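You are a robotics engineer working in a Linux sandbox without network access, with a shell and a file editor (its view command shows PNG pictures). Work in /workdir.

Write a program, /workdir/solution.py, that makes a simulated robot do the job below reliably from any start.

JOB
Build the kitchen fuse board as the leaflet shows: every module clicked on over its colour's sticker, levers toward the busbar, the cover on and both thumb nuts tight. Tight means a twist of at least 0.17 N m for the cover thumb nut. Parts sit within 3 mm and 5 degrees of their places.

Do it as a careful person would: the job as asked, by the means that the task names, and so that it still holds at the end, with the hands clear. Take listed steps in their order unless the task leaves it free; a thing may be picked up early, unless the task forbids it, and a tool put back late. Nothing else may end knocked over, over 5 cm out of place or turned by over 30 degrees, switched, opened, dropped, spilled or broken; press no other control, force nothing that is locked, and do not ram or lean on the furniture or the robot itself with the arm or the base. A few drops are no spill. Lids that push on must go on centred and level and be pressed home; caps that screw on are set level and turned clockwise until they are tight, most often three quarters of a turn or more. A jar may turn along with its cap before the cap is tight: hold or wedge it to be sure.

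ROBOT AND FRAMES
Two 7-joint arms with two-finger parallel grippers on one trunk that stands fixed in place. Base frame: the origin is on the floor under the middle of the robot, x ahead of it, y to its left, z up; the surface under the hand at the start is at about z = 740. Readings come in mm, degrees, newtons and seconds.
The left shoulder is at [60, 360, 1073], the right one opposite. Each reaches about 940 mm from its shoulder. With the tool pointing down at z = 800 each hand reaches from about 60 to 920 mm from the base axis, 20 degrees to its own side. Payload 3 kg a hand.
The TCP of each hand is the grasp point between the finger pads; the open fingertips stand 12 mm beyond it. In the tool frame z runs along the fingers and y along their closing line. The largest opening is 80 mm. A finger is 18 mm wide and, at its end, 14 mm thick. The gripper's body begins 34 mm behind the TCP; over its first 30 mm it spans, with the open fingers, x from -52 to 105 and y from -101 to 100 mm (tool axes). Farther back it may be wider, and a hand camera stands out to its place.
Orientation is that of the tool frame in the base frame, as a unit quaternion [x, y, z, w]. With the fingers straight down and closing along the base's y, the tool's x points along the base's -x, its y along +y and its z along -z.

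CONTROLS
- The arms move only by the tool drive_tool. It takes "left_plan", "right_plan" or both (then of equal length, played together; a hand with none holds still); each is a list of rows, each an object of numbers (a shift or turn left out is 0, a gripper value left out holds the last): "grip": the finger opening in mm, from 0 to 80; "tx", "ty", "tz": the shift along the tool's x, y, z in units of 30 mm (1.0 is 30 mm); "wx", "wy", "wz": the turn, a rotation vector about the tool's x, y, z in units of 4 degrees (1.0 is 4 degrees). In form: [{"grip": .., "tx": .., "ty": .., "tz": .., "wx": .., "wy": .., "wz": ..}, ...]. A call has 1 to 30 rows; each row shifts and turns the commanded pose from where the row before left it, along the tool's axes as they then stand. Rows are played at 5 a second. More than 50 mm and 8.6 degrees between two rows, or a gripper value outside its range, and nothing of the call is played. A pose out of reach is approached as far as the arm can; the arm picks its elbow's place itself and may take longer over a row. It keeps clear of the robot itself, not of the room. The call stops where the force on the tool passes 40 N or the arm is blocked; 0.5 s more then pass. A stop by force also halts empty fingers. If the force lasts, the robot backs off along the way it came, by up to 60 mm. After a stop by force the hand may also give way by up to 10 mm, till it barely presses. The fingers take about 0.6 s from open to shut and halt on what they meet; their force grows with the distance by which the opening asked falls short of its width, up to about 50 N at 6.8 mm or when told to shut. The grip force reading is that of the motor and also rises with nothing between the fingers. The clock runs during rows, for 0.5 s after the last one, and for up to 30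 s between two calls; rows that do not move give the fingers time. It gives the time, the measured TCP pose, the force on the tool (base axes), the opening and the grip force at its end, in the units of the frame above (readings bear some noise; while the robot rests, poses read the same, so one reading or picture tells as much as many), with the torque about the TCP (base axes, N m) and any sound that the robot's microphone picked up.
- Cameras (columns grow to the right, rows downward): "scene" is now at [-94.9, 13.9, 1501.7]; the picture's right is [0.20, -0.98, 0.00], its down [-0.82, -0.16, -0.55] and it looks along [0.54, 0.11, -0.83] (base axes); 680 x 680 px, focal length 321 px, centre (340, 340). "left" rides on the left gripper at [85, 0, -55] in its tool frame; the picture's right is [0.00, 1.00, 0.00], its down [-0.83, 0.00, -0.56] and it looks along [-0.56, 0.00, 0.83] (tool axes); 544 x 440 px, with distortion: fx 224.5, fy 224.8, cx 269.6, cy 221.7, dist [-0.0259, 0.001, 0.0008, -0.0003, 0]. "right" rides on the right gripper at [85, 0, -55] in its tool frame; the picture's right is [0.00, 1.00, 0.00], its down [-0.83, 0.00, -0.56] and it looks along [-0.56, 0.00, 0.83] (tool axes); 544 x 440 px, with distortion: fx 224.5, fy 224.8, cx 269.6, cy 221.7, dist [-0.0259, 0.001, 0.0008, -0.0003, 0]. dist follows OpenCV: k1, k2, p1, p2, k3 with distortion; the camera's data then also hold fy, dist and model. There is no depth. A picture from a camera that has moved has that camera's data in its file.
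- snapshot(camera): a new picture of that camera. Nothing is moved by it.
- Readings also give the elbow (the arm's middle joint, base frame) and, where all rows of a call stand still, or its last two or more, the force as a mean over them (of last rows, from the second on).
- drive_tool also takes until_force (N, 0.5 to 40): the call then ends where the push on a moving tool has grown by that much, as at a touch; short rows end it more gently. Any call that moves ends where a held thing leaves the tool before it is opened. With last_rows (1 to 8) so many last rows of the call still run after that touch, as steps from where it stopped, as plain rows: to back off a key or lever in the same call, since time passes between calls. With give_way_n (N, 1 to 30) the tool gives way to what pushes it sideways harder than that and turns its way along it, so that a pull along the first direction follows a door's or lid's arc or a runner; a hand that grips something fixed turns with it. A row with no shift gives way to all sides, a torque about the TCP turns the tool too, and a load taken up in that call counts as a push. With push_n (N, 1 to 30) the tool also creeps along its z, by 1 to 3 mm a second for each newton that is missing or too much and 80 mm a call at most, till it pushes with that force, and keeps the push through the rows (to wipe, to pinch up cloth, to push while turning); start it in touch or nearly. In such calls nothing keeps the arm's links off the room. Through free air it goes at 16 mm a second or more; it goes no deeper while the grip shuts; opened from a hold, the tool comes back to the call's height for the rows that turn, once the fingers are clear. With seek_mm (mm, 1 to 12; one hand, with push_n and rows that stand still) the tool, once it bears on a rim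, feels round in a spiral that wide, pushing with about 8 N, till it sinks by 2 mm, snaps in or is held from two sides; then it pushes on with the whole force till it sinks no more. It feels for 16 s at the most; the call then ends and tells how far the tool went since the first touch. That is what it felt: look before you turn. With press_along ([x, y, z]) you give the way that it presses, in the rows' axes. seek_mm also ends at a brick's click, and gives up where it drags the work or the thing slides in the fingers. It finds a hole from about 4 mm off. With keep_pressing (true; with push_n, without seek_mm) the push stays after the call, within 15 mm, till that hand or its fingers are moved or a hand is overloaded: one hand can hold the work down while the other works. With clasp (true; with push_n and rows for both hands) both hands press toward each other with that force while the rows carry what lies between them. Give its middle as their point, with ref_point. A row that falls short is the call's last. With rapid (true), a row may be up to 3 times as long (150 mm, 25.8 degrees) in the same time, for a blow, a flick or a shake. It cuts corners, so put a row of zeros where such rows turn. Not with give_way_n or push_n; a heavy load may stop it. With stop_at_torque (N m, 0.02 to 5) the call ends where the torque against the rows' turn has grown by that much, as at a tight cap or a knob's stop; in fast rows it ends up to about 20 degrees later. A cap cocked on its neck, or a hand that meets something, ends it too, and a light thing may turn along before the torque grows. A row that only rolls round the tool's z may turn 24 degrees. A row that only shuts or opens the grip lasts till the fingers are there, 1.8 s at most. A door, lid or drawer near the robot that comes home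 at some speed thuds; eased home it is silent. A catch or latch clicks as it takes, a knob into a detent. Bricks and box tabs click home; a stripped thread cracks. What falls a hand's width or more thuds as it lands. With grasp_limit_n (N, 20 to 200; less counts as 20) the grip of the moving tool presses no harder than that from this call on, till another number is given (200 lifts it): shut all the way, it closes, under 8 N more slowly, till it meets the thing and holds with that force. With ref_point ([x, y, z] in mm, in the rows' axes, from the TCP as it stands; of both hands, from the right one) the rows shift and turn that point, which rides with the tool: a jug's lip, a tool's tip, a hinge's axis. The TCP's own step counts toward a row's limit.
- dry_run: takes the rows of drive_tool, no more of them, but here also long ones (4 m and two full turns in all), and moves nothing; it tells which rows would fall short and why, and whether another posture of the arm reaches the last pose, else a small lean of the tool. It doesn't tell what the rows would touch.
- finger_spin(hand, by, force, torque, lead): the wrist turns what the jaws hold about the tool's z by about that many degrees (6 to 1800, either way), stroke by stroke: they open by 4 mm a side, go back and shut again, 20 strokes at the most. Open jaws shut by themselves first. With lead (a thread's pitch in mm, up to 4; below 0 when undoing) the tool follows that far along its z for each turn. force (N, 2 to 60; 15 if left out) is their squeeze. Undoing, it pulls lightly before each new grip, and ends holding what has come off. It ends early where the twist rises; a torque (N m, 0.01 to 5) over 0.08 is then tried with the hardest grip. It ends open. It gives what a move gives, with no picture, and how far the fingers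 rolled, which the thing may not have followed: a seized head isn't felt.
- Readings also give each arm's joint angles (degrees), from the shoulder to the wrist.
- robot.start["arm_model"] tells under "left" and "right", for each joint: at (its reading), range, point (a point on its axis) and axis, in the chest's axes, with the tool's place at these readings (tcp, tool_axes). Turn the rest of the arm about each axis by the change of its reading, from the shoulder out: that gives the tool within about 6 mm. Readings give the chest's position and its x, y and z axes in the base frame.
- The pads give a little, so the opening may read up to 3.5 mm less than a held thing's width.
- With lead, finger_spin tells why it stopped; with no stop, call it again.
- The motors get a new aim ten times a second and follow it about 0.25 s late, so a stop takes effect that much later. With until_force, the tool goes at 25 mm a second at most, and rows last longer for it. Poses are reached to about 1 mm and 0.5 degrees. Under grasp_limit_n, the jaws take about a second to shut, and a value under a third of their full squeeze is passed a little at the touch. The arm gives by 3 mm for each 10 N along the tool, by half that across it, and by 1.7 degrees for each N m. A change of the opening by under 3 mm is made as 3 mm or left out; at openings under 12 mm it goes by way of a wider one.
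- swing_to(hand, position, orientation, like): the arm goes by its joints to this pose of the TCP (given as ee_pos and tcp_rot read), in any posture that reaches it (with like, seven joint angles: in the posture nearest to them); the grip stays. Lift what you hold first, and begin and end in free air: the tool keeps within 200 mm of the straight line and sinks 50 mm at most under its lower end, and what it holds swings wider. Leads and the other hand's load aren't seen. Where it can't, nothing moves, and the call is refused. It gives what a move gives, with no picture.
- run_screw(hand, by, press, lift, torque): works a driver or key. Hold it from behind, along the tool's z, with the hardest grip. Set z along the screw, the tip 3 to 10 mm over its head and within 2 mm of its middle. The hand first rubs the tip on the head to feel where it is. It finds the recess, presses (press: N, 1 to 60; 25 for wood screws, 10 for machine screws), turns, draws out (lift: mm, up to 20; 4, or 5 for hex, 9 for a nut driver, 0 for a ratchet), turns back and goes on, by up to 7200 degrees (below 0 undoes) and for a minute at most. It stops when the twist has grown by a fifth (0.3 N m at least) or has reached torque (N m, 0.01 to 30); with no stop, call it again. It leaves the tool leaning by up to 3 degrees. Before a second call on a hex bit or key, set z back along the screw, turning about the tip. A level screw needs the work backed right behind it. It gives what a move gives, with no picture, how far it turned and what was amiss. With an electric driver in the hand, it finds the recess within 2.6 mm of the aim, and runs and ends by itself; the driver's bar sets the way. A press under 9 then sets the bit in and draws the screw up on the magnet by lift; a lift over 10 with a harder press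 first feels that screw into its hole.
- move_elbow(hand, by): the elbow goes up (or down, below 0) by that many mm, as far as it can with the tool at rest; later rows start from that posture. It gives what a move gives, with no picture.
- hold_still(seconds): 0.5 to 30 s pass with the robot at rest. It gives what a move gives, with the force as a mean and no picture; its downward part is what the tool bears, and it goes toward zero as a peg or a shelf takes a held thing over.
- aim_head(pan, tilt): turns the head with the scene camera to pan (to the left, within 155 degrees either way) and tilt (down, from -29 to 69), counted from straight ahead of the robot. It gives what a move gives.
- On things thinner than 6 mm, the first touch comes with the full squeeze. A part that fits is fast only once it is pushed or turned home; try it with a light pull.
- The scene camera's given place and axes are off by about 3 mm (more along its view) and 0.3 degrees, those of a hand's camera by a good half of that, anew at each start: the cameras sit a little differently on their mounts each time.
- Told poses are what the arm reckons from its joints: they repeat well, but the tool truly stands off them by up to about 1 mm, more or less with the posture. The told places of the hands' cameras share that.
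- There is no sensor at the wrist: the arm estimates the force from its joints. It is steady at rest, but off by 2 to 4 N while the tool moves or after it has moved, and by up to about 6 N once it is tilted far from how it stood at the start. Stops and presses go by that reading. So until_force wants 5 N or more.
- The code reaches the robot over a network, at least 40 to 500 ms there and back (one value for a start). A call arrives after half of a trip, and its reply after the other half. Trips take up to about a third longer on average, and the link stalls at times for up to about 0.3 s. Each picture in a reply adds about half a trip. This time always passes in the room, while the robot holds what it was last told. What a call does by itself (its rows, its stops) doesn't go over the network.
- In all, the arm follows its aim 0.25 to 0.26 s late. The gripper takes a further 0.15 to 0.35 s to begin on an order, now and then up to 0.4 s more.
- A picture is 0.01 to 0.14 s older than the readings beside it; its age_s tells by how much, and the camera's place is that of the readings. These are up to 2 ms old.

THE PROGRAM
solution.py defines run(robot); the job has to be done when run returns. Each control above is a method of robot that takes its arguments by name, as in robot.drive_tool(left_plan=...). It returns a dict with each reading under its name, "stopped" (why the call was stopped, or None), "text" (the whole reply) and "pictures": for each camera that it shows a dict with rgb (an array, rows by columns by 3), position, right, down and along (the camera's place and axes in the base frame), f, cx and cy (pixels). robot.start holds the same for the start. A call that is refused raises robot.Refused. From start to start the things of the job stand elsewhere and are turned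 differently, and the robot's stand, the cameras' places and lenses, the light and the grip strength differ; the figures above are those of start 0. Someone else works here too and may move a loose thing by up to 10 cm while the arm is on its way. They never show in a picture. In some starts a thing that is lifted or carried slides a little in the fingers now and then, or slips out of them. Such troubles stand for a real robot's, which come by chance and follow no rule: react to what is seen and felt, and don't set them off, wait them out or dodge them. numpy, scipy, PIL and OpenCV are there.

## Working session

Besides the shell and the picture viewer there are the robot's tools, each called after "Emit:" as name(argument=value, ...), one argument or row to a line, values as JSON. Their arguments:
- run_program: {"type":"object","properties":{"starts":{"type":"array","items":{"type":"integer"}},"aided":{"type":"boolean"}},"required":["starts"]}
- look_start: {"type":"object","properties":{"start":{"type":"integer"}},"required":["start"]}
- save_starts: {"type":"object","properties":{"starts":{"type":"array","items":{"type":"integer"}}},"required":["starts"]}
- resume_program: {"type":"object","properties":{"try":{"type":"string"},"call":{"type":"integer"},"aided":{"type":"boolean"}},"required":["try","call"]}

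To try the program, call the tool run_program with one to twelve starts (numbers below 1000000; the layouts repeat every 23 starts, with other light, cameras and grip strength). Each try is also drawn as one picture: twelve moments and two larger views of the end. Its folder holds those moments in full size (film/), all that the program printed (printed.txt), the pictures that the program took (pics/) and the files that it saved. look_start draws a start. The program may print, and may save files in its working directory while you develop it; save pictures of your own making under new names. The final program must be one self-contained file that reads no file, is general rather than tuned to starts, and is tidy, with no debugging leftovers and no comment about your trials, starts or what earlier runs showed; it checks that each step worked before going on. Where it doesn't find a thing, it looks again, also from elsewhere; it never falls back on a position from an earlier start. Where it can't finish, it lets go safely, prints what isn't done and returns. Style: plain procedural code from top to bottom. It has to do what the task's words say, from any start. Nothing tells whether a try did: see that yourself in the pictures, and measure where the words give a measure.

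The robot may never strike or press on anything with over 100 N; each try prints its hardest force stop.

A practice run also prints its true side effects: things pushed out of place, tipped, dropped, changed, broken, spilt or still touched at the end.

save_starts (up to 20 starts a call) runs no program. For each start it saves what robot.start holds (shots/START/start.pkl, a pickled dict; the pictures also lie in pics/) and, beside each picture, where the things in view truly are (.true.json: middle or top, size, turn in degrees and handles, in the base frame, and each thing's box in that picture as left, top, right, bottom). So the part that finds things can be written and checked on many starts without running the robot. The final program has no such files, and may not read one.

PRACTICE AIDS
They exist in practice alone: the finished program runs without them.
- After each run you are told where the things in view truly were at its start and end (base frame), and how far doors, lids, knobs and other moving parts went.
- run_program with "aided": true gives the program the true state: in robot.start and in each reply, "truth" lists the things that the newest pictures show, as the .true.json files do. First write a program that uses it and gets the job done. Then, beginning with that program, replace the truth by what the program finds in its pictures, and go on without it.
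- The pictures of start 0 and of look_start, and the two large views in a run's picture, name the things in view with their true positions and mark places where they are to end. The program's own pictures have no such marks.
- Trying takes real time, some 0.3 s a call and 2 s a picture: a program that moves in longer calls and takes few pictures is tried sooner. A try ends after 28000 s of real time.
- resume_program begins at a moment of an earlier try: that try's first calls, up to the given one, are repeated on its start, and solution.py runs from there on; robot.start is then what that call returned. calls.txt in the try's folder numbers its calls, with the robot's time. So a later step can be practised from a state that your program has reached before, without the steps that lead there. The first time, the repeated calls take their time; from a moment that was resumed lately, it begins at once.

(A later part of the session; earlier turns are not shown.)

```bash
cd /workdir && cat src/60_plan.py src/70_survey.py
```

```text
# ---------------------------------------------------------------- choosing hands and grasps
# A grasp is the tool's pose in the frame of the thing. A site is a block with the axis across which the fingers close.

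def sites(kind):
    if kind.endswith('module'):
        half = MODELS[kind]['boxes'][0, 1, 0]
        return [(block(half, 22.5, (48, 66)), 1), (block(half, 22.5, (20, 66)), 0), (block(half, (-3, 17), (6, 66)), 2)]
    if kind.endswith(' bar'):
        return [(block(7, 27, (0, 22)), 1), (block(7, 12, (0, 22)), 0)]
    return {'end stop': [(block(4.5, 24, (6, 38)), 1), (block(4.5, 12, (6, 38)), 0)],
            'grommet': [(block(6, 15, (0, 23)), 0), (block(6, 15, (0, 23)), 1)],
            'busbar': [(block(about(-1, 11), (-3.65, 12.25), (18, 27)), 1), (block(10, 3.75, (0, 27)), 2)],
            'nut': [(block(12, 3, (3, 16)), 0)],
            'cover': [*((block(9, span, (24, 28)), 1) for span in ((23, 80), (-80, -23))),
                      *((block(span, 9, (24, 28)), 0) for span in ((99.6, 125), (-125, -99.6)))]}[kind]


def tools_at(site, yaw, pitch):
    """Tool poses that bring the pads onto the site and miss the table, each with its worth, the best first."""
    pad = np.stack(np.meshgrid(np.arange(-8.0, 9, 2), [0], np.arange(-4.5, 11, 2)), -1).reshape(-1, 3)
    middle, found = hand_pose((*site.mean(0)[:2], site[1, 2]), yaw, pitch), []
    lowest = max(2.3 - over_table(middle, finger_boxes(0)), 3 - over_table(middle, body_boxes()))
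    for offset in range(-10, 17 if pitch > 40 else 11, 2):
        for rise in (-8, -4.5, -1.5, 1.5, 3.5, 5.5, 8):
            tool = middle.copy()
            tool[:3, 3] += offset * np.cos(np.radians(yaw)), offset * np.sin(np.radians(yaw)), rise
            touch = apply(tool, pad)
            area = 4.0 * ((touch > site[0]) & (touch < site[1])).all(1).sum()
            if area >= 28 and rise > lowest:
                found.append((10 * min(1, area / 130) ** 0.5 - 0.2 * abs(offset) - 0.05 * abs(rise) - 0.05 * abs(pitch), tool))
    return sorted(found, key=lambda entry: -entry[0])


def own_grasps(kind, turn):
    """For a thing resting that way: groups of like grasps that miss the table and the thing itself, the best first."""
    key = MODELS[kind]['boxes'].tobytes(), turn
    if key not in GRASPS:
        pose = raised(resting(kind, turn), JOB['table'])
        own, GRASPS[key] = top_points({'kind': kind, 'pose': pose}), []
        for number, ((box, _), axis) in enumerate(sites(kind)):
            site, width = np.sort(apply(pose, box), 0), box[1, axis] - box[0, axis]
            heading = np.degrees(np.arctan2(-pose[0, axis], pose[1, axis]))
            for yaw in (heading, heading + 180) if abs(pose[2, axis]) < 0.5 else ():
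                for pitch in (0, 15, -15, 27, -27, 37, -37, 48, -45, 58) if turn in UPRIGHT else (0, 25, -25, -30, -35, 50, 55):
                    group = [{'worth': worth - number, 'grasp': np.linalg.inv(pose) @ tool, 'width': width, 'site': number}
                             for worth, tool in tools_at(site, yaw, pitch)
                             if clearance(tool, np.concatenate([finger_boxes(width + 5), body_boxes()]), own, 0.6)]
                    for spin in (0, 30, 60, 90, 120, 150) if kind == 'nut' and turn in UPRIGHT else (0,):
                        GRASPS[key] += [[dict(hold, grasp=flat(0, 0, 0, spin) @ hold['grasp']) for hold in group]] if group else []
    return GRASPS[key]


def turn_of(thing):
    """The way of resting that is nearest to the thing's pose."""
    return max(UPRIGHT + SIDES + ENDS + TOP, key=lambda turn: frame(turn=turn)[2, :3] @ thing['pose'][2, :3])


def reach(hand, tools, points):
    """For each tool pose the degrees that the arm has to spare there and just above; below 0 where it cannot go."""
    joints, spare = inverse(hand, np.concatenate([tools, raised(tools, 90)]))
    spare = spare.reshape(2, -1).min(0)
    wrists = tools[:, :2, 3] - 300 * tools[:, :2, 2]
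    apart = np.hypot(wrists[:, 0] - SHOULDER[0], wrists[:, 1] + SIDE[hand] * SHOULDER[1]) > 190
    apart &= SIDE[hand] * wrists[:, 1] > -SHOULDER[1] - 0.5 * (wrists[:, 0] - 300)
    return np.array([s if free and s > 2 and arm_clearance(hand, q, points) > 4 else -1 for q, s, free in zip(joints, spare, apart)])


def opening_for(tool, width, points):
    """The finger opening that leaves most room on both sides of the fingers, and that room."""
    best = 0, 0
    for slack in (7, 4.5, 3):
        room = min(slack, hand_clearance(tool, width + 2 * slack, points))
        best = max(best, (room, width + 2 * slack))
        if room == slack:
            break
    return best


def on_rail(kind):
    return kind.endswith('module') or kind == 'end stop'


def aside(kind, seat, gap):
    """The seat, moved along the rail away from the neighbour that is on it already."""
    gap = min(gap, 1.0) * np.sign(seat[0, 3]) if kind == 'end stop' else gap * (on_rail(kind) and kind != 'red module')
    return frame((gap, 0, 0)) @ seat


def seat_room(kind, seat, hold, points):
    """The clearance of the hand where it brings the thing into the case and where it lets go."""
    before, after = (raised(JOB['case']['pose'] @ aside(kind, seat, gap), LET_GO.get(kind, 0)) @ hold['grasp'] for gap in (GAP, 0))
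    if abs(after[2, 1]) > 0.3 or abs(yaw_pitch(after)[1]) > (1 if kind in ('nut', 'cover') else 38):
        return 0
    return min(hand_clearance(tool, hold['width'] + slack, points) for tool, slack in ((before, 0), (after, 0), (after, RELEASE)))


def best_of(group, rate):
    """The grasp of a group with the highest worth once rate (0 to 6, or None) is added."""
    best = None
    for hold in group:
        if best and hold['worth'] + 6 <= best['worth']:
            break
        rated = rate(hold)
        if rated and (not best or rated['worth'] > best['worth']):
            best = rated
    return best


def around(points, centre, extra):
    """Those of the points that a hand at the centre may meet."""
    return points[np.hypot(*(points[:, :2] - centre[:2]).T) < 175 + extra]


def takeable(thing, hold, points):
    tool = thing['pose'] @ hold['grasp']
    short = STRETCH - min(stretch(hand, tool) for hand in SIDE)
    room, gap = opening_for(tool, hold['width'], points) if short > 0 else (0, 0)
    return dict(hold, gap=gap, worth=hold['worth'] + 0.6 * min(room, 5) + 0.3 * min(short - 15, 0)) if room >= 1.5 else None


def with_hands(thing, holds, points):
    """The holds once for each hand that reaches both the thing and the hold's goal, if it has one."""
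    options = []
    for hand in SIDE if holds else ():
        spare = reach(hand, np.array([thing['pose'] @ hold['grasp'] for hold in holds]), points)
        if 'goal' in holds[0]:
            spare = np.minimum(spare, reach(hand, np.array([hold['goal'] @ hold['grasp'] for hold in holds]), points))
        options += [dict(hold, hand=hand, worth=hold['worth'] + 0.15 * min(s, 25) + 0.5 * (hand == JOB['hand']))
                    for hold, s in zip(holds, spare) if s > 0]
    return sorted(options, key=lambda option: -option['worth'])


def direct_plan(thing, task):
    """One grasp that takes the thing and puts it into the case."""
    if turn_of(thing) not in UPRIGHT:
        return None
    holds, rooms, points = [], task['rooms'], task['points']
    for seat in task['seats']:
        there, here = (around(points, centre, MODELS[thing['kind']]['radius']) for centre in ((JOB['case']['pose'] @ seat)[:3, 3], centre_of(thing)))

        def rate(hold):
            key = id(seat), id(hold)
            if key not in rooms:
                rooms[key] = seat_room(thing['kind'], seat, hold, there)
            hold = rooms[key] and takeable(thing, hold, here)
            return hold and dict(hold, seat=seat, goal=JOB['case']['pose'] @ seat, worth=hold['worth'] + 1.2 * min(rooms[key], 2.5))
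        holds += [best_of(group, rate) for group in own_grasps(thing['kind'], UPRIGHT[0]) if group[0]['site'] == 0]
    options = with_hands(thing, [hold for hold in holds if hold], points)
    return options[0] if options else None


def set_downs(thing, turns, points):
    """Ways to take the thing and stand it on an open place, turned one of those ways; the best first."""
    kind, goals = thing['kind'], []
    spots = free_spots(points, MODELS[kind]['radius'] * (0.7 if kind == 'cover' else 1))
    for turn in turns:
        rest = raised(resting(kind, turn), JOB['table'])

        def rate(hold):
            tool = rest @ hold['grasp']
            spare = min(over_table(tool, finger_boxes(0)) + 2, over_table(tool, body_boxes()))
            if abs(tool[2, 1]) < 0.1 and spare > 3.5 and -46 < yaw_pitch(tool)[1] < 61:
                hold = takeable(thing, hold, points)
                return hold and dict(hold, worth=hold['worth'] + 0.3 * min(spare, 10))
            return None
        holds = [best_of(group, rate) for group in own_grasps(kind, turn_of(thing))]
        for hold in with_hands(thing, [hold for hold in holds if hold], points)[:5]:
            places = [(flat(x, y, 0, yaw) @ rest, room) for x, y, room in spots for yaw in range(0, 360, 30)]
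            if places:
                spare = inverse(hold['hand'], np.array([place for place, _ in places]) @ hold['grasp'])[1]
                goals += [dict(hold, goal=place, worth=hold['worth'] + 0.15 * min(s, 30) + 0.04 * room
                               - 0.012 * np.linalg.norm(place[:2, 3] - (480, SIDE[hold['hand']] * 200)))
                          for (place, room), s in zip(places, spare) if s > 5]
    offered = []
    for option in sorted(goals, key=lambda goal: -goal['worth'])[:600]:
        tool, place = option['goal'] @ option['grasp'], option['goal']
        if (not any(np.linalg.norm(place[:3, 3] - other[:3, 3]) < 90 and np.trace(place[:3, :3].T @ other[:3, :3]) > 2.5 for other in offered)
                and hand_clearance(tool, option['gap'], points) >= 7 and clearance(place, MODELS[kind]['boxes'], points) >= 12
                and reach(option['hand'], tool[None], points)[0] > 0):
            offered.append(place)
            yield option


def plan(thing, task, moves):
    """The first of so many moves that bring the thing into the case, or None."""
    if moves == 1:
        return direct_plan(thing, task)
    turns = UPRIGHT if moves == 2 else [turn for turn in SIDES + ENDS if turn == turn_of(thing) or turn_of(thing) not in SIDES]
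    for _, option in zip(range(12 if moves == 2 else 6), set_downs(thing, turns, task['points'])):
        if plan(dict(thing, pose=option['goal']), task, moves - 1):
            return option
    return None


def shortest_plan(things, seats, without=()):
    """One of the things and the first move of its shortest way into the case, or None."""
    tasks = [{'seats': seats, 'points': obstacles(others_than(thing, *without)), 'rooms': {}} for thing in things]
    for moves in (1, 2, 3):
        options = [(thing, plan(thing, task, moves)) for thing, task in zip(things, tasks)]
        options = [entry for entry in options if entry[1]]
        if options:
            return max(options, key=lambda entry: entry[1]['worth'])
    return None


def clearing_plan(thing, seats):
    """A part that keeps the hand from the thing or its seat, and the move that stands it aside, or None."""
    places = np.array([centre_of(thing)[:2], (JOB['case']['pose'] @ seats[0])[:2, 3]])

    def distance(other):
        return np.linalg.norm(top_points(other)[:, None, :2] - places, axis=2).min()
    near = sorted((other for other in others_than(thing, JOB['case']) if distance(other) < 120), key=lambda other: distance(other) - top_of(other))
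    count = next((count for count in range(1, len(near) + 1) if shortest_plan([thing], seats, near[:count])), 0)
    for other in near[:count][::-1]:
        for option in set_downs(other, dict.fromkeys(UPRIGHT + [turn_of(other)]), obstacles(others_than(other))):
            if distance(dict(other, pose=option['goal'])) > 130:
                return other, option
    return None


def next_move(kind, seats):
    """A thing and a move that helps to get one of that kind into its seat, or None."""
    things = [thing for thing in JOB['things'] if thing['kind'] == kind]
    return shortest_plan(things, seats) or next(filter(None, (clearing_plan(thing, seats) for thing in things)), None)


def steps():
    """The leaflet's order: each kind with the poses, in the case, that it may take there."""
    order = [('grommet', x, 78.5, 7, 90) for x in (-52, 0, 52)]
    order += [('busbar', *BUSBAR, 3, 0), ('neutral bar', *SOCKETS['neutral bar'], 3, 90), ('earth bar', *SOCKETS['earth bar'], 3, 90)]
    order += [(colour + ' module', x, 0, 6, 0) for colour, x, _ in RAIL]
    order += [('end stop', x, 0, 6, 0) for x in (-104, 104)] + [('cover', 0, 0, 30, 0)] + [('nut', x, y, 58, 0) for x, y in STUDS]
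    return [(kind, [flat(x, y, z, yaw + turn) for turn in (range(0, 360, 45) if kind == 'nut' else (0, 180) if kind in TWO_WAY else (0,))])
            for kind, x, y, z, yaw in order]

# ---------------------------------------------------------------- looking round and getting about

def look(hand):
    picture = JOB['robot'].snapshot(camera=hand)['pictures'][hand]
    log_look(picture, hand)  #dev
    return make_view(picture, hand, JOB['reply'][hand + '_ee_pos'], opening(hand))


def standing():
    """All known things but the one in the hand."""
    return others_than(JOB['load']) if JOB['load'] else JOB['things']


def way_is_clear(hand, start, end, points):
    """Whether hand, arm and load miss everything while the joints go from start to end."""
    joints, load = np.linspace(start, end, int(abs(end - start).max() / 4) + 2), JOB['load']
    for angles, tool in zip(joints, raised(forward(hand, joints)[0], -10)):
        if load:
            pose, boxes = tool @ np.linalg.inv(load['grasp']), MODELS[load['kind']]['boxes']
            if over_table(pose, boxes) < 12 or clearance(pose, boxes, points) < 12:
                return False
        if over_table(tool, body_boxes()) < 30 or hand_clearance(tool, opening(hand), points) < 12 or arm_clearance(hand, angles, points) < 0:
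            return False
    return True


def travel(hand, goal):
    """Up as far as needed, across, and down to the goal; True if the tool got there."""
    points, lifts = obstacles(standing()), np.arange(0, 361, 30)
    ends, end_spare = inverse(hand, np.array([raised(goal, lift) for lift in lifts]))
    for _ in range(4):
        here = tool_now(hand)
        starts, start_spare = inverse(hand, np.array([raised(here, lift) for lift in lifts]))
        starts[0], start_spare[0] = joints_now(hand), 1
        pairs = sorted(((a, b) for a in np.flatnonzero(start_spare > 0) for b in np.flatnonzero(end_spare > 0)), key=sum)
        highest = pairs[-1] if pairs else (0, 0)
        first, last = next((pair for pair in pairs if way_is_clear(hand, starts[pair[0]], ends[pair[1]], points)), highest)
        note('travel', hand, goal[:3, 3], np.round(yaw_pitch(goal)), 'lifts', lifts[first], lifts[last], 'HIGHEST' if (first, last) == highest else '')  #dev
        if first == 0:
            break
        move(hand, raised(here, lifts[first]))
    above = raised(goal, lifts[last])
    if not swing(hand, above, ends[last]) and not drive(hand, line_to(hand, above)):
        return False
    return move(hand, goal)


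def park(hand):
    goal = hand_pose((PARK[0], SIDE[hand] * PARK[1], PARK[2]), 0)
    if np.linalg.norm(tool_now(hand)[:3, 3] - goal[:3, 3]) > 30:
        travel(hand, goal)


def use(hand):
    """Gets the other arm out of the way."""
    park('left' if hand == 'right' else 'right')
    JOB['hand'] = hand


def survey_poses(x, y, yaw, pitch):
    return {hand: hand_pose((x, y - 400 * (hand == 'right'), SURVEY_HEIGHT), yaw, pitch) for hand in SIDE}


def survey_pictures():
    """Pictures of the whole table from both hands."""
    if JOB['things']:
        for hand in sorted(SIDE, key=lambda hand: hand != JOB['hand']):
            travel(hand, survey_poses(*SURVEY[0])[hand])
    else:
        move_both({hand: raised(tool_now(hand), max(0, SURVEY_HEIGHT - tool_now(hand)[2, 3])) for hand in SIDE})
    call('drive_tool', left_plan=[{'grip': 80.0}], right_plan=[{'grip': 80.0}])
    views = []
    for station in SURVEY:
        move_both(survey_poses(*station))
        views += [look(hand) for hand in SIDE]
    return views


def learn_cameras(views):
    for hand in SIDE:
        own = [view for view in views if view['hand'] == hand]
        JOB['mounts'][hand] = frame(np.median([calibrate(view) for view in own], 0)) @ JOB['mounts'][hand]
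        for view in own:
            view['camera'] = view['tool'] @ JOB['mounts'][hand]
        balance(hand, views)


def survey():
    """Finds the case, the parts that are still to go in, and all else that is in the way."""
    views = survey_pictures()
    if not JOB['tints']:
        learn_cameras(views)
    volume = colour_volume(views, *AREA)
    JOB['over table'] = table_outline(volume)
    found = search(volume, views, ['case'] + [kind for kind, _ in JOB['to do']], [], JOB['over table'])
    JOB['things'] = [dict(thing, number=number) for number, thing in enumerate(found)]
    JOB['case'] = next((thing for thing in JOB['things'] if thing['kind'] == 'case'), None)
    JOB['strangers'] = strangers(views, found, JOB['over table'])
    log_survey()  #dev
```

```bash
cd /workdir && cat src/80_handle.py src/85_insert.py src/90_run.py; cat tools/lg.sh
```

```text
# ---------------------------------------------------------------- taking, carrying and setting down

def level(thing):
    """The thing's pose without the small errors of height and tilt that one picture leaves."""
    rest = resting(thing['kind'], turn_of(thing))
    turn = thing['pose'] @ np.linalg.inv(rest)
    return flat(*centre_of(thing)[:2], JOB['table'], np.degrees(np.arctan2(turn[1, 0], turn[0, 0]))) @ rest


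def seen_again(thing, view, doubt):
    """Finds the thing within doubt (mm) of its place; gives its pose as the view shows it, or None."""
    around, shifts = nearby(centre_of(thing), others_than(thing), 200), np.arange(-doubt, doubt + 0.1)
    starts = likely_poses(thing, view, around, np.eye(3), (shifts, shifts, [0], [0], [0], shifts[::2]), 2)
    fits = [fit(dict(thing, pose=pose), [view], np.array([2, 2, 0.5, 0.1, 0.1, 4]), around) for pose in [thing['pose'], *starts]]
    merits = [fitted['sharpness'] * colour_match(fitted, [view], around) for fitted in fits]
    fitted = fits[np.argmax(merits * np.r_[1.1, np.ones(len(starts))])]
    log_fit('seen', view, thing, fitted, around, merits)  #dev
    if max(merits) < 0.1:
        return None
    thing['pose'] = level(fitted)
    return fitted['pose']


def take(thing, option):
    """Looks at the thing from close by and grips it; True if it is in the hand."""
    hand, grasp = option['hand'], option['grasp']
    use(hand)
    set_grip(hand, option['gap'])
    if not travel(hand, raised(thing['pose'] @ grasp, 90)) or seen_again(thing, look(hand), 8) is None:
        return False
    seen = seen_again(thing, look(hand), 2) if move(hand, raised(thing['pose'] @ grasp, 28)) else None
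    if seen is not None and settle(hand, raised(seen @ grasp, 22), 1) and lower(hand, seen @ grasp, 0, 9) < 1.5 and settle(hand, seen @ grasp):
        set_grip(hand, 0)
        note('gripped', opening(hand), 'of', option['width'], 'off', (np.linalg.inv(seen @ grasp) @ tool_now(hand))[:3, 3])  #dev
        if -3.5 < opening(hand) - option['width'] < 2:
            x, _, z = (np.linalg.inv(seen @ grasp) @ tool_now(hand))[:3, 3]
            JOB['load'] = dict(thing, grasp=grasp @ frame((x, 0, z)), width=option['width'], opening=opening(hand))
            return True
        set_grip(hand, option['gap'])
    move(hand, raised(tool_now(hand), 60))
    return False


def held():
    """The load where the hand has it now."""
    return dict(JOB['load'], pose=tool_now(JOB['hand']) @ np.linalg.inv(JOB['load']['grasp']))


def still_held():
    return abs(opening(JOB['hand']) - JOB['load']['opening']) < 2.5


def see_load(view, refine):
    """Finds the load between the fingers. Unless it is to be refined, its pose is changed only after a slide."""
    load, axes = JOB['load'], view['tool'][:3, :3]
    start = dict(load, pose=view['tool'] @ np.linalg.inv(load['grasp']))
    around, small = nearby(centre_of(start), standing(), 100), load['kind'] in ('grommet', 'nut')
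    if showing_edges(view, start, around).sum() < 0.6 * showing_edges(view, start, []).sum():
        return
    freedom = np.array([1.5, 0.4, 1.5, 2 if load['kind'] == 'cover' else 0.3, 0.3 if small else 0.6, 0.3])
    spans = (np.arange(-9, 9.1), [0], np.arange(-3, 15.1), [0], [0] if small else np.arange(-10, 10.1, 2), [0])
    tries = [(start['pose'], freedom * [0.7, 1, 0.7, 1, 0.3, 0.5]), *((pose, freedom) for pose in likely_poses(start, view, around, axes, spans, 3))]
    fits = [fit(dict(start, pose=pose), [view], free, around, blurs=(1.5, 1, 1, 0.7, 0.7), axes=axes) for pose, free in tries]
    merits = [fitted['sharpness'] * min(fitted['samples'], fits[0]['samples']) for fitted in fits]
    best = np.argmax(merits * np.r_[1.15, np.ones(len(fits) - 1)])
    log_fit('load', view, start, fits[best], around, [fitted['sharpness'] for fitted in fits])  #dev
    if refine or best:
        load['grasp'] = np.linalg.inv(fits[best]['pose']) @ view['tool']


def let_go(gap):
    """Opens the fingers and notes where the load is left."""
    for thing in JOB['things']:
        if thing['number'] == JOB['load']['number']:
            thing['pose'] = level(held())
    set_grip(JOB['hand'], gap)
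    JOB['load'] = None


def set_down(option):
    """Stands the load on an open place; True if it got there."""
    hand = JOB['hand']
    if not travel(hand, raised(option['goal'] @ JOB['load']['grasp'], 30)) or not still_held():
        return False
    see_load(look(hand), True)
    goal = option['goal'] @ JOB['load']['grasp']
    move(hand, raised(goal, 12))
    height = lower(hand, goal, -4)
    note('set down at %.1f' % height, 'over table', over_table(tool_now(hand), finger_boxes(opening(hand))), over_table(tool_now(hand), body_boxes()))  #dev
    let_go(option['gap'])
    return move(hand, raised(tool_now(hand), 40))

# ---------------------------------------------------------------- putting things into the case

def see_case(view):
    """Corrects the case's pose from the view; False if it is not there."""
    case, around = JOB['case'], [held()] if JOB['load'] else []
    around += nearby(centre_of(case), [thing for thing in standing() if thing is not case], 200)
    fitted = fit(case, [view], np.array([3, 3, 0.8, 0.15, 0.15, 2]), around, blurs=(4, 3, 2, 1.5, 1, 0.7, 0.7))
    log_fit('case', view, case, fitted, around, [])  #dev
    if fitted['sharpness'] < 0.2:
        return False
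    case['pose'], JOB['case as seen'] = level(fitted), fitted['pose']
    return True


def sight(refine):
    """Looks at load and case together; False if one of them is gone."""
    if not still_held():
        return False
    view = look(JOB['hand'])
    see_load(view, refine)
    return see_case(view)


def tool_for(pose):
    """The tool's pose that brings the load to that pose in the case."""
    return JOB['case as seen'] @ pose @ JOB['load']['grasp']


def bring_over(seat):
    """Brings the load by sight to just above where it begins to enter its seat."""
    hand, kind = JOB['hand'], JOB['load']['kind']
    wide, height = aside(kind, seat, 3), ENTRY.get(kind, 6) + 4
    JOB['case as seen'] = JOB['case']['pose']
    if not travel(hand, tool_for(raised(wide, HOVER))) or not sight(True) or not settle(hand, tool_for(raised(wide, HOVER - 3)), 1):
        return False
    if lower(hand, tool_for(wide), height, 9) > height + 2:
        note('blocked')  #dev
        move(hand, raised(tool_now(hand), 5))
    return sight(False) and settle(hand, tool_for(raised(wide, height)), 0.4)


def enter_rail(seat):
    """Lets the load down astride the rail, then slides it up to its place; True if it got there."""
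    hand, kind = JOB['hand'], JOB['load']['kind']
    for shift in (0, 0.8, -0.8, 1.6, -1.6, 2.4, -2.4):
        beside = frame((0, shift, 0)) @ seat
        goal = tool_for(aside(kind, beside, 3))
        if shift:
            settle(hand, raised(goal, 9), 0.4)
        height = lower(hand, goal, 1.5)
        rep('lowered %.1f' % shift, goal)  #dev
        if height < 3.5:
            goal = tool_for(aside(kind, seat, GAP))
            along = JOB['case']['pose'][:3, 0]
            return move(hand, frame(along * (along @ (goal - tool_now(hand))[:3, 3])) @ tool_now(hand), step=1)
    return False


def enter_socket(seat):
    """Lets the load down into its seat, feeling for it if need be; True if it went in."""
    hand, kind = JOB['hand'], JOB['load']['kind']
    goal, lowest = tool_for(seat), LET_GO.get(kind, 0)
    inside = (lowest + ENTRY[kind]) / 2
    height = lower(hand, goal, lowest)
    rep('lowered', goal)  #dev
    if height > inside and kind != 'cover':
        down = (-tool_now(hand)[2, :3]).tolist()
        call('drive_tool', **{hand + '_plan': [{}] * 3}, push_n=9, seek_mm=3, press_along=down)
        height = tool_now(hand)[2, 3] - goal[2, 3]
        rep('sought', goal)  #dev
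    return height <= inside or kind in ('cover', 'nut')


def poke(hand, point, most):
    """Presses on that point of the case with the shut fingertips; gives the height over it at which they bear."""
    tool = tool_now(hand)
    tip = apply(tool, [(-np.clip(100 * tool[2, 0], -9, 9), 0, 12)])[0]
    goal = frame(apply(JOB['case as seen'], [point])[0] - tip) @ tool
    set_grip(hand, 0)
    settle(hand, raised(goal, 25))
    height = lower(hand, goal, -4)
    if height > -3:
        press(hand, most)
    rep('poked from %.1f' % height, goal)  #dev
    height = tool_now(hand)[2, 3] - goal[2, 3]
    move(hand, raised(goal, 40))
    return height


def miss_of(kind, seat):
    """Looks at a thing that has been put in: how far (mm, degrees) it is from its seat."""
    view = look(JOB['hand'])
    see_case(view)
    start = {'kind': kind, 'pose': JOB['case as seen'] @ seat}
    fitted = fit(start, [view], np.full(6, 2.0), [JOB['case']])
    log_fit('after', view, start, fitted, [JOB['case']], [])  #dev
    miss = np.linalg.inv(start['pose']) @ fitted['pose']
    note('   seated', miss[:3, 3], rotation_vector(miss))  #dev
    return miss


def screw_on():
    hand = JOB['hand']
    for _ in range(3):
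        call('finger_spin', hand=hand, by=1800, force=15, torque=0.22, lead=1.0)
        note('spun', tool_now(hand)[:3, 3], yaw_pitch(tool_now(hand)))  #dev
        if JOB['reply']['stopped']:
            break


def insert(thing, seat):
    """Puts the load into its seat and presses it home."""
    hand, kind = JOB['hand'], thing['kind']
    for _ in range(3):
        JOB['sounds'] = ''
        if not bring_over(seat):
            return False
        if enter_rail(seat) if on_rail(kind) else enter_socket(seat):
            if kind == 'nut':
                screw_on()
            elif kind not in LET_GO:
                press(hand, PRESS)
                rep('pressed', tool_for(seat))  #dev
            if 'snap' in JOB['sounds'] or not (on_rail(kind) or kind.endswith(' bar')):
                break
        note('FAILED')  #dev
        move(hand, raised(tool_now(hand), HOVER))
    else:
        return False
    let_go(JOB['load']['width'] + RELEASE + (4 if kind == 'nut' else 0))
    JOB['things'] = others_than(thing)
    move(hand, raised(tool_now(hand), 45))
    if kind == 'grommet':
        poke(hand, apply(seat, [(0, 0, 22.8)])[0], 33)
        set_grip(hand, 40)
    miss_of(kind, seat)
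    return True

# ---------------------------------------------------------------- the job

def begin(robot):
    start = robot.start
    chest = frame(start['chest position'])
    chest[:3, :3] = np.array(start['chest axes']).T
    mount = frame(CAMERA_AT, (0, CAMERA_LEAN, 0)) @ frame(turn=(0, 0, 90))
    JOB.update({'robot': robot, 'reply': start, 'arms': start['arm_model'], 'chest': chest, 'mounts': dict.fromkeys(SIDE, mount),
                'tints': {}, 'table': 740.0, 'things': [], 'load': None, 'hand': 'left', 'sounds': '', 'to do': steps()})
    for kind, blocks in kind_blocks().items():
        build_model(kind, blocks)


def install(kind, seats):
    for _ in range(6):
        choice = next_move(kind, seats)
        log_choice(kind, choice)  #dev
        if not choice or not take(*choice):
            survey()
            continue
        thing, option = choice
        if 'seat' not in option:
            done = set_down(option)
        elif insert(thing, option['seat']):
            add_to_case(kind, option['seat'])
            return True
        else:
            done = False
        if not done:
            if JOB['load'] and still_held():
                return False
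            print('lost', kind, 'at call', JOB['calls'])  #dev
            JOB['load'] = None
            survey()
    return False


def run(robot):
    if not resumed(robot):  #dev
        begin(robot)
        survey()
    while JOB['to do']:
        checkpoint()  #dev
        if not install(*JOB['to do'][0]):
            break
        JOB['to do'].pop(0)
    print('left to do', [kind for kind, _ in JOB['to do']])
#!/bin/bash
# lg.sh RUN FROM TO [pattern to drop]: compact log between two calls
awk -v a=$2 -v b=$3 '{n=substr($1,2)+0; if(n>=a&&n<=b)print}' /workdir/runs/$1/log.txt | grep -v -E "${4:-travel|checkpoint|push \[}" | sed -E 's/ +/ /g; s/\[ /[/g; s/ \]/]/g; s/-0\.([] ])/0\1/g; s/([0-9])\.([] ])/\1\2/g; s/ [0-9]+s\]/]/; s/stopped in row [0-9]+ \((left|right) hand\): //; s/the force on the tool passed its limit/LIMIT/; s/\(the readings are from after the stop\)//; s/drive_tool //' | cut -c1-${W:-190}
```

```bash
cd /workdir && W=400 tools/lg.sh 017_start40 990 1200; sed -n '/^10[0-9][0-9] /p' runs/017_start40/trace.txt | cut -c1-170 | head -60; tail -30 runs/017_start40/calls.txt | cut -c1-250
```

```text
[993] ## lowered off [0.3 0.6 18.7] turn [-0.5 0.2 0] F [-1.6 -0.2 -5.5] op 56.4
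[996] fit case case shift [0 -0.1 -1.3] turn [0 -0.1 0.1] sharp 0.32 n 2123 
[996] fit after cover shift [-0.3 0.9 0.9] turn [0.1 -0.1 0.1] sharp 0.67 n 345 
[996] seated [1 0.2 0.9] [-0.1 -0.1 0.1]
[996] === nut [349.5 144.3 748.6] right site 0 [0 0 14.5] y-30 p0 > y64 p0 slack 14 worth 17 SEAT
[1002] fit seen nut shift [0.7 0.2 0.1] turn [0 0 0] sharp 0.50 n 83 [0.31, 0.3, 0.31]
[1004] fit seen nut shift [0 0.6 0.7] turn [0 0 0] sharp 0.41 n 83 [0.29, 0.29, 0.3]
[1010] gripped 25.2 of 24.0 off [0 0 0]
[1014] fit load nut shift [0.5 0 0] turn [0 0 0] sharp 0.48 n 69 [0.48, 0.37, 0.45, 0.5]
[1014] fit case case shift [0.2 1.5 0.8] turn [0.1 -0.2 -0.1] sharp 0.55 n 844 
[1021] fit load nut shift [0.3 0 -0.2] turn [0 0 0] sharp 0.50 n 69 [0.5, 0.37, 0.35, 0.48]
[1021] fit case case shift [0.1 0 0.2] turn [-0.2 -0.1 0.1] sharp 0.54 n 585 
[1026] ## lowered off [-1.1 0.4 6.5] turn [0.4 0.1 0] F [-1.8 4.5 2.3] op 25.2
[1027] ! finger_spin ['heard: pop', 'fingers rolled: 160.0', 'strokes: 3', 'stopped: it has come off its thread and is still held']
[1027] spun [513.5 -13.9 820.6] (np.float64(-104.79364036651006), np.float64(-0.4332015410677296))
[1030] fit case case shift [0.5 -0.6 -0.6] turn [-0.4 -0.4 0.1] sharp 0.50 n 534 
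[1030] fit after nut shift [0.1 1.1 0.5] turn [0.4 1.3 0] sharp 0.11 n 72 
[1030] seated [1.1 0 0.6] [1.3 -0.5 0]
[1030] === nut [322.2 66.9 748.6] right site 0 [0 0 14.5] y90 p0 > y-41 p0 slack 14 worth 17 SEAT
[1034] fit seen nut shift [0 0.1 0] turn [0 0 0] sharp 0.56 n 86 [0.38, 0.38, 0.37]
[1036] fit seen nut shift [0 0.1 0.6] turn [0 0 0] sharp 0.46 n 86 [0.33, 0.33, 0.34]
[1042] gripped 24.1 of 24.0 off [-0.1 0.3 0.4]
[1046] fit load nut shift [0.9 0 0] turn [0 0 0] sharp 0.38 n 68 [0.38, 0.37, 0.34, 0.39]
[1046] fit case case shift [0.4 0 0.1] turn [-0.1 -0.5 0] sharp 0.54 n 1271 
[1053] fit load nut shift [0.5 0 -0.3] turn [0 0 0] sharp 0.39 n 68 [0.39, 0.37, 0.34, 0.37]
[1053] fit case case shift [-0.4 0 -0.7] turn [0 -0.2 -0.1] sharp 0.48 n 852 
[1058] ## lowered off [0.7 0.7 7.3] turn [-0.2 0.3 -0.5] F [0.8 0.6 2] op 24.1
[1059] ! {'push_n': 9, 'seek_mm': 3} ['the right tool went since the first touch: [-3.7, -1.1, -0.4]', 'it sank and bears again, or is held from two sides']
[1059] ## sought off [-0.2 4.3 7.2] turn [-0.3 0.5 -0.4] F [-1.4 1.3 1.2] op 24.1
[1060] ! finger_spin ['heard: pop', 'fingers rolled: 0.0', 'strokes: 1', 'stopped: it has come off its thread and is still held']
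[1060] spun [603.3 198 824.1] (np.float64(140.0136260769939), np.float64(0.7634259090183612))
[1063] fit case case shift [-1.2 -1.7 -1.1] turn [-0.1 0 0.8] sharp 0.19 n 870 
[1063] fit after nut shift [0.2 -0.1 -0.2] turn [0 0.2 0] sharp 0.18 n 63 
[1063] seated [0 0.3 -0.2] [-0.2 -0.1 0]
1000 swing r [ 60.7 209.9 104.6] [-29.9  -0.2] F [-0.6 -0.6  2.2] T [ 21. -21. -10.] op 37.7  
1001 drive r [ 60.9 211.  106. ] [-30.3  -0. ] F [-0.6  0.4  0.9] T [  7. -28. -22.] op 37.7  
1003 drive r [ 60.5 209.2  42.4] [-29.8   0.4] F [-0.3  1.1  1.9] T [  9. -21. -23.] op 37.7  
1005 drive r [ 61.2 209.5  36.7] [-29.8  -0. ] F [-1.2  0.8  1.3] T [ -9. -42. -15.] op 37.7  
1006 drive r [ 61.3 209.4  23.6] [-30.4  -0. ] F [0.1 0.7 1. ] T [ -1. -29. -14.] op 37.7  
1007 drive r [ 61.5 209.1  18.8] [-29.8  -0. ] F [0.  0.6 2.1] T [ 11. -20. -19.] op 37.7  
1008 drive r [ 61.4 209.4  15. ] [-29.8  -0. ] F [-1.1  0.8  2.1] T [  1. -44. -15.] op 37.7  
1009 drive r [ 61.4 209.4  15.2] [-30.3  -0.1] F [-0.7  0.6  1.6] T [ 15. -48.  -8.] op 37.7  
1010 drive r [ 61.4 209.4  15.2] [-30.3  -0.1] F [-0.8  0.8  1.7] T [ 14. -49.  -8.] op 25.2  
1011 drive r [ 61.3 209.5  45.4] [-30.3  -0.1] F [1.5 0.9 0.1] T [ -5. -13. -11.] op 25.2  
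1012 swing r [-104.5   55.5  157. ] [63.8  0.1] F [ 1.6  2.  -0.1] T [ -8.   7. -24.] op 25.2  
1013 drive r [-103.3   56.6  158. ] [64.2  0.2] F [ 0.1  1.6 -0.5] T [ -6. -22. -32.] op 25.2  
1015 drive r [-103.7   56.4  154.7] [63.6 -0.5] F [-0.3  2.1 -0.6] T [  2. -27.  -4.] op 25.2  
1016 drive r [-103.7   55.9  116.3] [63.6 -0.5] F [-1.   0.3  1.6] T [  6. -28. -13.] op 25.2  
1017 drive r [-104.2   56.   100.8] [64. -0.] F [-1.  -0.5  0.6] T [ 29. -28. -10.] op 25.2  
1018 drive r [-103.1   55.4   95.9] [64.  -0.1] F [-0.7  1.8  0.9] T [ -7. -32. -11.] op 25.2  
1019 drive r [-103.7   56.1   90.1] [64. -0.] F [-0.7  1.8  0.3] T [ -4. -28. -21.] op 25.2  
1020 drive r [-103.8   56.    91.5] [63.5 -0.1] F [0.5 2.1 0.5] T [ -1. -13. -25.] op 25.2  
1022 drive r [-102.8   55.8   91.2] [64. -0.] F [ 0.8  1.2 -0.6] T [ -5.   1. -32.] op 25.2  
1023 drive r [-103.8   56.3   91.1] [64.  -0.1] F [ 0.5  1.5 -0.5] T [ -3. -14. -27.] op 25.2  
1024 drive r [-103.1   55.1   91.2] [64.   0.5] F [ 0.4  2.5 -0.4] T [-25. -25. -23.] op 25.2  
1025 drive r [-103.8   56.3   91.3] [64.  0.] F [-0.6  2.7 -0.2] T [-20. -24. -17.] op 25.2  
1026 drive r [-104.5   56.2   79.5] [63.9  0.4] F [-1.8  4.5  2.3] T [-4. -4. -6.] op 25.2 STOP 
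1027 finge r [-109.7   57.8   80.6] [-104.8   -0.4] F [0.3 1.1 0.2] T [ -2.  -8. -19.] op 25.2 STOP ['heard: pop']
1028 drive r [-109.7   57.8   80.6] [-104.8   -0.4] F [0.2 1.4 0.2] T [ -5.  -8. -20.] op 32.3  
1029 drive r [-109.7   58.1  125.2] [-104.8   -0.4] F [ 0.2  0.9 -2.1] T [  5. -19. -13.] op 32.3  
1031 drive r [-108.8   58.6  125.3] [-104.8   -0.4] F [-0.   1.1 -1.5] T [ -2. -22. -23.] op 38.1  
1032 swing r [-14.9 243.9 164.4] [90.1  0.1] F [ 0.2  0.1 -1. ] T [  8. -14. -20.] op 38.1  
1033 drive r [-15.1 243.3 105.8] [90.   0.1] F [0.8 1.8 0.9] T [-17. -11. -16.] op 38.1  
1035 drive r [-14.8 243.5  42.3] [90.  -0.2] F [-1.7  2.1  2. ] T [  1. -37.  -8.] op 38.1  
1037 drive r [-14.1 243.3  37.5] [90.  -0.2] F [-0.8  0.7  1.8] T [  8. -28.  -9.] op 38.1  
1038 drive r [-14.9 243.6  23.4] [90.  -0.2] F [0.9 0.4 0.4] T [ 28.   3. -27.] op 38.1  
1039 drive r [-14.9 243.9  18.7] [89.8  0.4] F [0.1 0.8 0.9] T [  9. -18. -20.] op 38.1  
1040 drive r [-14.8 243.3  15.6] [90.  -0.2] F [ 0.8  0.5 -0.1] T [ 18.  -8. -17.] op 38.1  
1041 drive r [-14.6 243.9  14.6] [90.  -0.2] F [ 1.7  0.4 -0.4] T [ 19.   6. -13.] op 38.1  
1042 drive r [-14.6 243.8  14.7] [90.  -0.2] F [ 1.7  0.5 -0.3] T [ 19.   6. -13.] op 24.1  
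1043 drive r [-14.6 243.8  74.6] [89.9 -0.2] F [ 0.5 -0.3  1.5] T [ 23. -34. -28.] op 24.1  
1044 swing r [103.6 -55.6 157.2] [-41.1  -0.1] F [0.4 3.3 1.1] T [-23. -10. -25.] op 24.1  
1045 drive r [104.8 -56.  156.8] [-41.  -0.] F [-0.2  2.2  0.8] T [ -0.  -7. -14.] op 24.1  
1047 drive r [103.1 -56.3 154.3] [-41.  -0.] F [-0.1  1.5 -0.2] T [11. -9. -1.] op 24.1  
1048 drive r [103.7 -55.8 116.6] [-41.   -0.8] F [0.3 1.6 1. ] T [  2.  -1. -22.] op 24.1  
1049 drive r [102.9 -56.9 100.3] [-41.   -0.6] F [0.6 0.2 2.4] T [ 10. -11.  -5.] op 24.1  
1050 drive r [103.2 -56.1  93.9] [-40.5  -0.1] F [-1.6  0.4 -0.3] T [ 15. -33. -10.] op 24.1  
1051 drive r [104.1 -56.6  91.3] [-41.   -0.5] F [-1.9  0.5  0. ] T [ 24. -28. -25.] op 24.1  
1052 drive r [103.2 -56.3  90.2] [-41.   -0.6] F [-1.4  1.   0.9] T [ 12. -28. -15.] op 24.1  
1054 drive r [103.  -56.5  89. ] [-41.    0.1] F [-0.8  1.   1.4] T [  3. -41.  -7.] op 24.1  
1055 drive r [102.9 -56.5  90.2] [-41.    0.1] F [-0.4  0.9  1.9] T [  2. -30. -11.] op 24.1  
1056 drive r [103.8 -56.3  89.7] [-41.   -0.1] F [-0.   0.8  1.6] T [  1. -20.  -5.] op 24.1  
1057 drive r [103.6 -57.1  89.8] [-41.  -0.] F [1.  0.5 0.7] T [-10.  -9.  -3.] op 24.1  
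1058 drive r [104.  -55.8  78.9] [-41.5  -0.5] F [0.8 0.6 2. ] T [ 12. -25.  -2.] op 24.1 STOP 
1059 drive r [103.1 -52.3  78.8] [-41.4  -0.6] F [-1.4  1.3  1.2] T [  1. -54. -22.] op 24.1 STOP 
1060 finge r [ 96.1 -46.   84.1] [140.    0.8] F [-0.3 -0.8 -0.4] T [ 18. -26. -16.] op 24.1 STOP ['heard: pop']
1061 drive r [ 96.1 -46.   84.2] [140.    0.8] F [-0.3 -0.8 -0.3] T [ 17. -26. -17.] op 32.0  
1062 drive r [ 96.1 -45.5 129.6] [140.    0.8] F [ 0.2  1.4 -0.2] T [ -5. -18. -24.] op 32.0  
1034 1388.0 s snapshot
1035 1389.3 s drive_tool
1036 1389.5 s snapshot
1037 1390.7 s drive_tool
1038 1391.9 s drive_tool
1039 1393.0 s drive_tool
1040 1394.1 s drive_tool
1041 1395.0 s drive_tool
1042 1396.3 s drive_tool
1043 1397.5 s drive_tool
1044 1401.2 s swing_to
1045 1402.1 s drive_tool
1046 1402.3 s snapshot
1047 1403.5 s drive_tool
1048 1405.8 s drive_tool
1049 1407.2 s drive_tool
1050 1408.3 s drive_tool
1051 1409.4 s drive_tool
1052 1410.3 s drive_tool
1053 1410.5 s snapshot
1054 1411.6 s drive_tool
1055 1412.5 s drive_tool
1056 1413.6 s drive_tool
1057 1414.5 s drive_tool
1058 1416.1 s drive_tool
1059 1427.3 s drive_tool
1060 1457.1 s finger_spin
1061 1458.4 s drive_tool
1062 1459.4 s drive_tool
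1063 1459.5 s snapshot
```

```bash
cd /workdir && for s in 43 45; do echo == $s; grep -n "=== *nut" runs/017_start$s/log.txt | head; n=$(grep "=== *nut" runs/017_start$s/log.txt | head -1 | sed -E 's/^\[([0-9]+).*/\1/'); W=330 tools/lg.sh 017_start$s $n 3000 "travel|checkpoint|push \[|fit seen"; done
```

```text
== 43
581:[1185 1865s] ===  nut [ 397.6 -144.6  748.6] left site 0 [ 0.   0.  14.5] y30 p0 > y-145 p0 slack 14 worth 17 SEAT
602:[1221 1958s] ===  nut [254.4   9.8 748.9] left site 0 [ 0.   0.  14.5] y30 p0 > y-145 p0 slack 14 worth 16 SEAT
[1185] fit case case shift [-0.2 0.4 -0.8] turn [-0.3 0 0] sharp 0.26 n 2008 
[1185] fit after cover shift [0.3 0.1 0.2] turn [0.6 0.2 -0.4] sharp 0.64 n 327 
[1185] seated [-0.3 -0.2 0.2] [-0.6 -0.2 -0.4]
[1185] === nut [397.6 -144.6 748.6] left site 0 [0 0 14.5] y30 p0 > y-145 p0 slack 14 worth 17 SEAT
[1200] gripped 25.0 of 24.0 off [-0.2 0.2 0.3]
[1204] fit load nut shift [0.1 0.2 0] turn [0 0 0] sharp 0.45 n 69 [0.45, 0.39, 0.34, 0.43]
[1204] fit case case shift [0.4 0.2 0.2] turn [-0.2 0.3 -0.1] sharp 0.52 n 1127 
[1212] fit load nut shift [0.4 0 -0.2] turn [0 0 0] sharp 0.44 n 69 [0.44, 0.39, 0.35, 0.42]
[1212] fit case case shift [-0.2 0.3 0.5] turn [-0.1 0.2 -0.1] sharp 0.41 n 717 
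[1216] ## lowered off [-0.8 0 13.1] turn [0.2 0.1 -0.2] F [0.7 -0.6 -1.3] op 25.0
[1217] ! {'push_n': 9, 'seek_mm': 3} ['the left tool went since the first touch: [-0.1, 0.1, -0.1]', 'it sank and bears again, or is held from two sides']
[1217] ## sought off [-0.9 -0.3 6.6] turn [0 0 -0.5] F [1.6 -2.1 1.5] op 25.0
[1218] ! finger_spin ['heard: pop', 'fingers rolled: 90.0', 'strokes: 2']
[1218] spun [678.6 -24.4 831.7] (np.float64(-55.694513946870366), np.float64(-0.21989371882409772))
[1221] fit case case shift [0.1 -0.1 0.3] turn [0 -0.1 0.3] sharp 0.13 n 674 
[1221] fit after nut shift [-2.8 -1.5 0.8] turn [-0.1 -0.3 0] sharp 0.08 n 83 
[1221] seated [2.9 1.3 0.8] [0.1 0.3 0]
[1221] === nut [254.4 9.8 748.9] left site 0 [0 0 14.5] y30 p0 > y-145 p0 slack 14 worth 16 SEAT
[1233] gripped 25.0 of 24.0 off [-0.2 0.2 0]
[1237] fit load nut shift [0.8 0.1 -0.5] turn [0 0 0] sharp 0.46 n 69 [0.46, 0.46, 0.37, 0.41]
[1237] fit case case shift [0.8 -1 -0.9] turn [0.1 -0.1 0.3] sharp 0.18 n 956 
== 45
552:[1057 1340s] ===  nut [479.7 224.3 748.3] right site 0 [ 0.   0.  14.5] y120 p0 > y-55 p0 slack 14 worth 17 SEAT
573:[1093 1400s] ===  nut [254.6 -37.6 748.3] left site 0 [ 0.   0.  14.5] y120 p0 > y-55 p0 slack 14 worth 16 SEAT
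[1057] fit case case shift [0.2 -0.4 -0.1] turn [-0.5 -0.1 0] sharp 0.24 n 2114 
[1057] fit after cover shift [0.2 0.1 0.8] turn [0.5 0.2 0.1] sharp 0.65 n 341 
[1057] seated [-0.2 -0.2 0.8] [-0.5 -0.1 0.1]
[1057] === nut [479.7 224.3 748.3] right site 0 [0 0 14.5] y120 p0 > y-55 p0 slack 14 worth 17 SEAT
[1073] gripped 25.2 of 24.0 off [-0.2 0.2 -0.5]
[1077] fit load nut shift [0.5 0 -0.4] turn [0 0 0] sharp 0.42 n 70 [0.42, 0.38, 0.32, 0.4]
[1077] fit case case shift [-0.5 0.8 -0.1] turn [-0.1 -0.4 0.1] sharp 0.59 n 760 
[1084] fit load nut shift [0.1 0 -0.1] turn [-0.1 0 0] sharp 0.44 n 70 [0.44, 0.38, 0.32, 0.42]
[1084] fit case case shift [0 0.1 0.2] turn [-0.1 -0.2 0] sharp 0.48 n 479 
[1088] ## lowered off [-0.1 -0.1 13.4] turn [0.2 0.2 0.2] F [-2.1 -2 0.2] op 25.2
[1089] ! {'push_n': 9, 'seek_mm': 3} ['the right tool went since the first touch: [-0.8, -0.8, -6.3]', 'it sank and bears again, or is held from two sides']
[1089] ## sought off [1.3 0 6.5] turn [0.1 0.1 0] F [-3.1 -2.6 0.8] op 25.0
[1090] ! finger_spin ['heard: pop', 'fingers rolled: 40.0', 'strokes: 2', 'stopped: it has come off its thread and is still held']
[1090] spun [626.6 -13.1 819.5] (np.float64(85.21850614244744), np.float64(0.2327304527156204))
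[1093] fit case case shift [-0.3 -0.6 -0.5] turn [0.2 -0.1 -0.2] sharp 0.47 n 1085 
[1093] fit after nut shift [-0.6 -0.7 1.5] turn [0.7 0.1 0] sharp 0.15 n 85 
[1093] seated [0.7 0.6 1.5] [-0.7 0 0]
[1093] === nut [254.6 -37.6 748.3] left site 0 [0 0 14.5] y120 p0 > y-55 p0 slack 14 worth 16 SEAT
[1110] gripped 24.7 of 24.0 off [-0.1 -0.6 0.4]
[1114] fit load nut shift [0.3 -0.1 -0.3] turn [0 0 0] sharp 0.50 n 66 [0.5, 0.42, 0.45, 0.52]
[1114] fit case case shift [0.3 -0.2 0.7] turn [-0.2 -0.1 -0.2] sharp 0.52 n 824 
[1121] fit load nut shift [0.2 0.1 -0.1] turn [0 0 0] sharp 0.45 n 68 [0.45, 0.38, 0.35, 0.44]
[1121] fit case case shift [0.2 -0.6 0.1] turn [-0.1 0.1 -0.1] sharp 0.54 n 566 
[1123] ## lowered off [0.4 -0.4 7.2] turn [0.2 -0.2 0.1] F [-0.8 -0.8 0.5] op 24.4
[1124] ! {'push_n': 9, 'seek_mm': 3} ['the left tool went since the first touch: [0.0, -0.1, -0.1]', 'it sank and bears again, or is held from two sides']
[1124] ## sought off [0.3 -0.4 7] turn [0.5 0.2 -0.2] F [-1.4 0.4 0.5] op 24.2
[1125] ! finger_spin ['fingers rolled: 220.0', 'strokes: 3', 'stopped: it has come off its thread and is still held']
[1125] spun [410.9 80.8 818.8] (np.float64(-95.67427578705835), np.float64(-0.6315982284922755))
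[1128] fit case case shift [0.7 0.1 -0.1] turn [-0.5 -0.1 0] sharp 0.50 n 856 
[1128] fit after nut shift [0.4 0.9 -0.1] turn [0.5 0.1 0] sharp 0.15 n 62 
[1128] seated [-0.4 -1 -0.1] [-0.5 -0.1 0]
```

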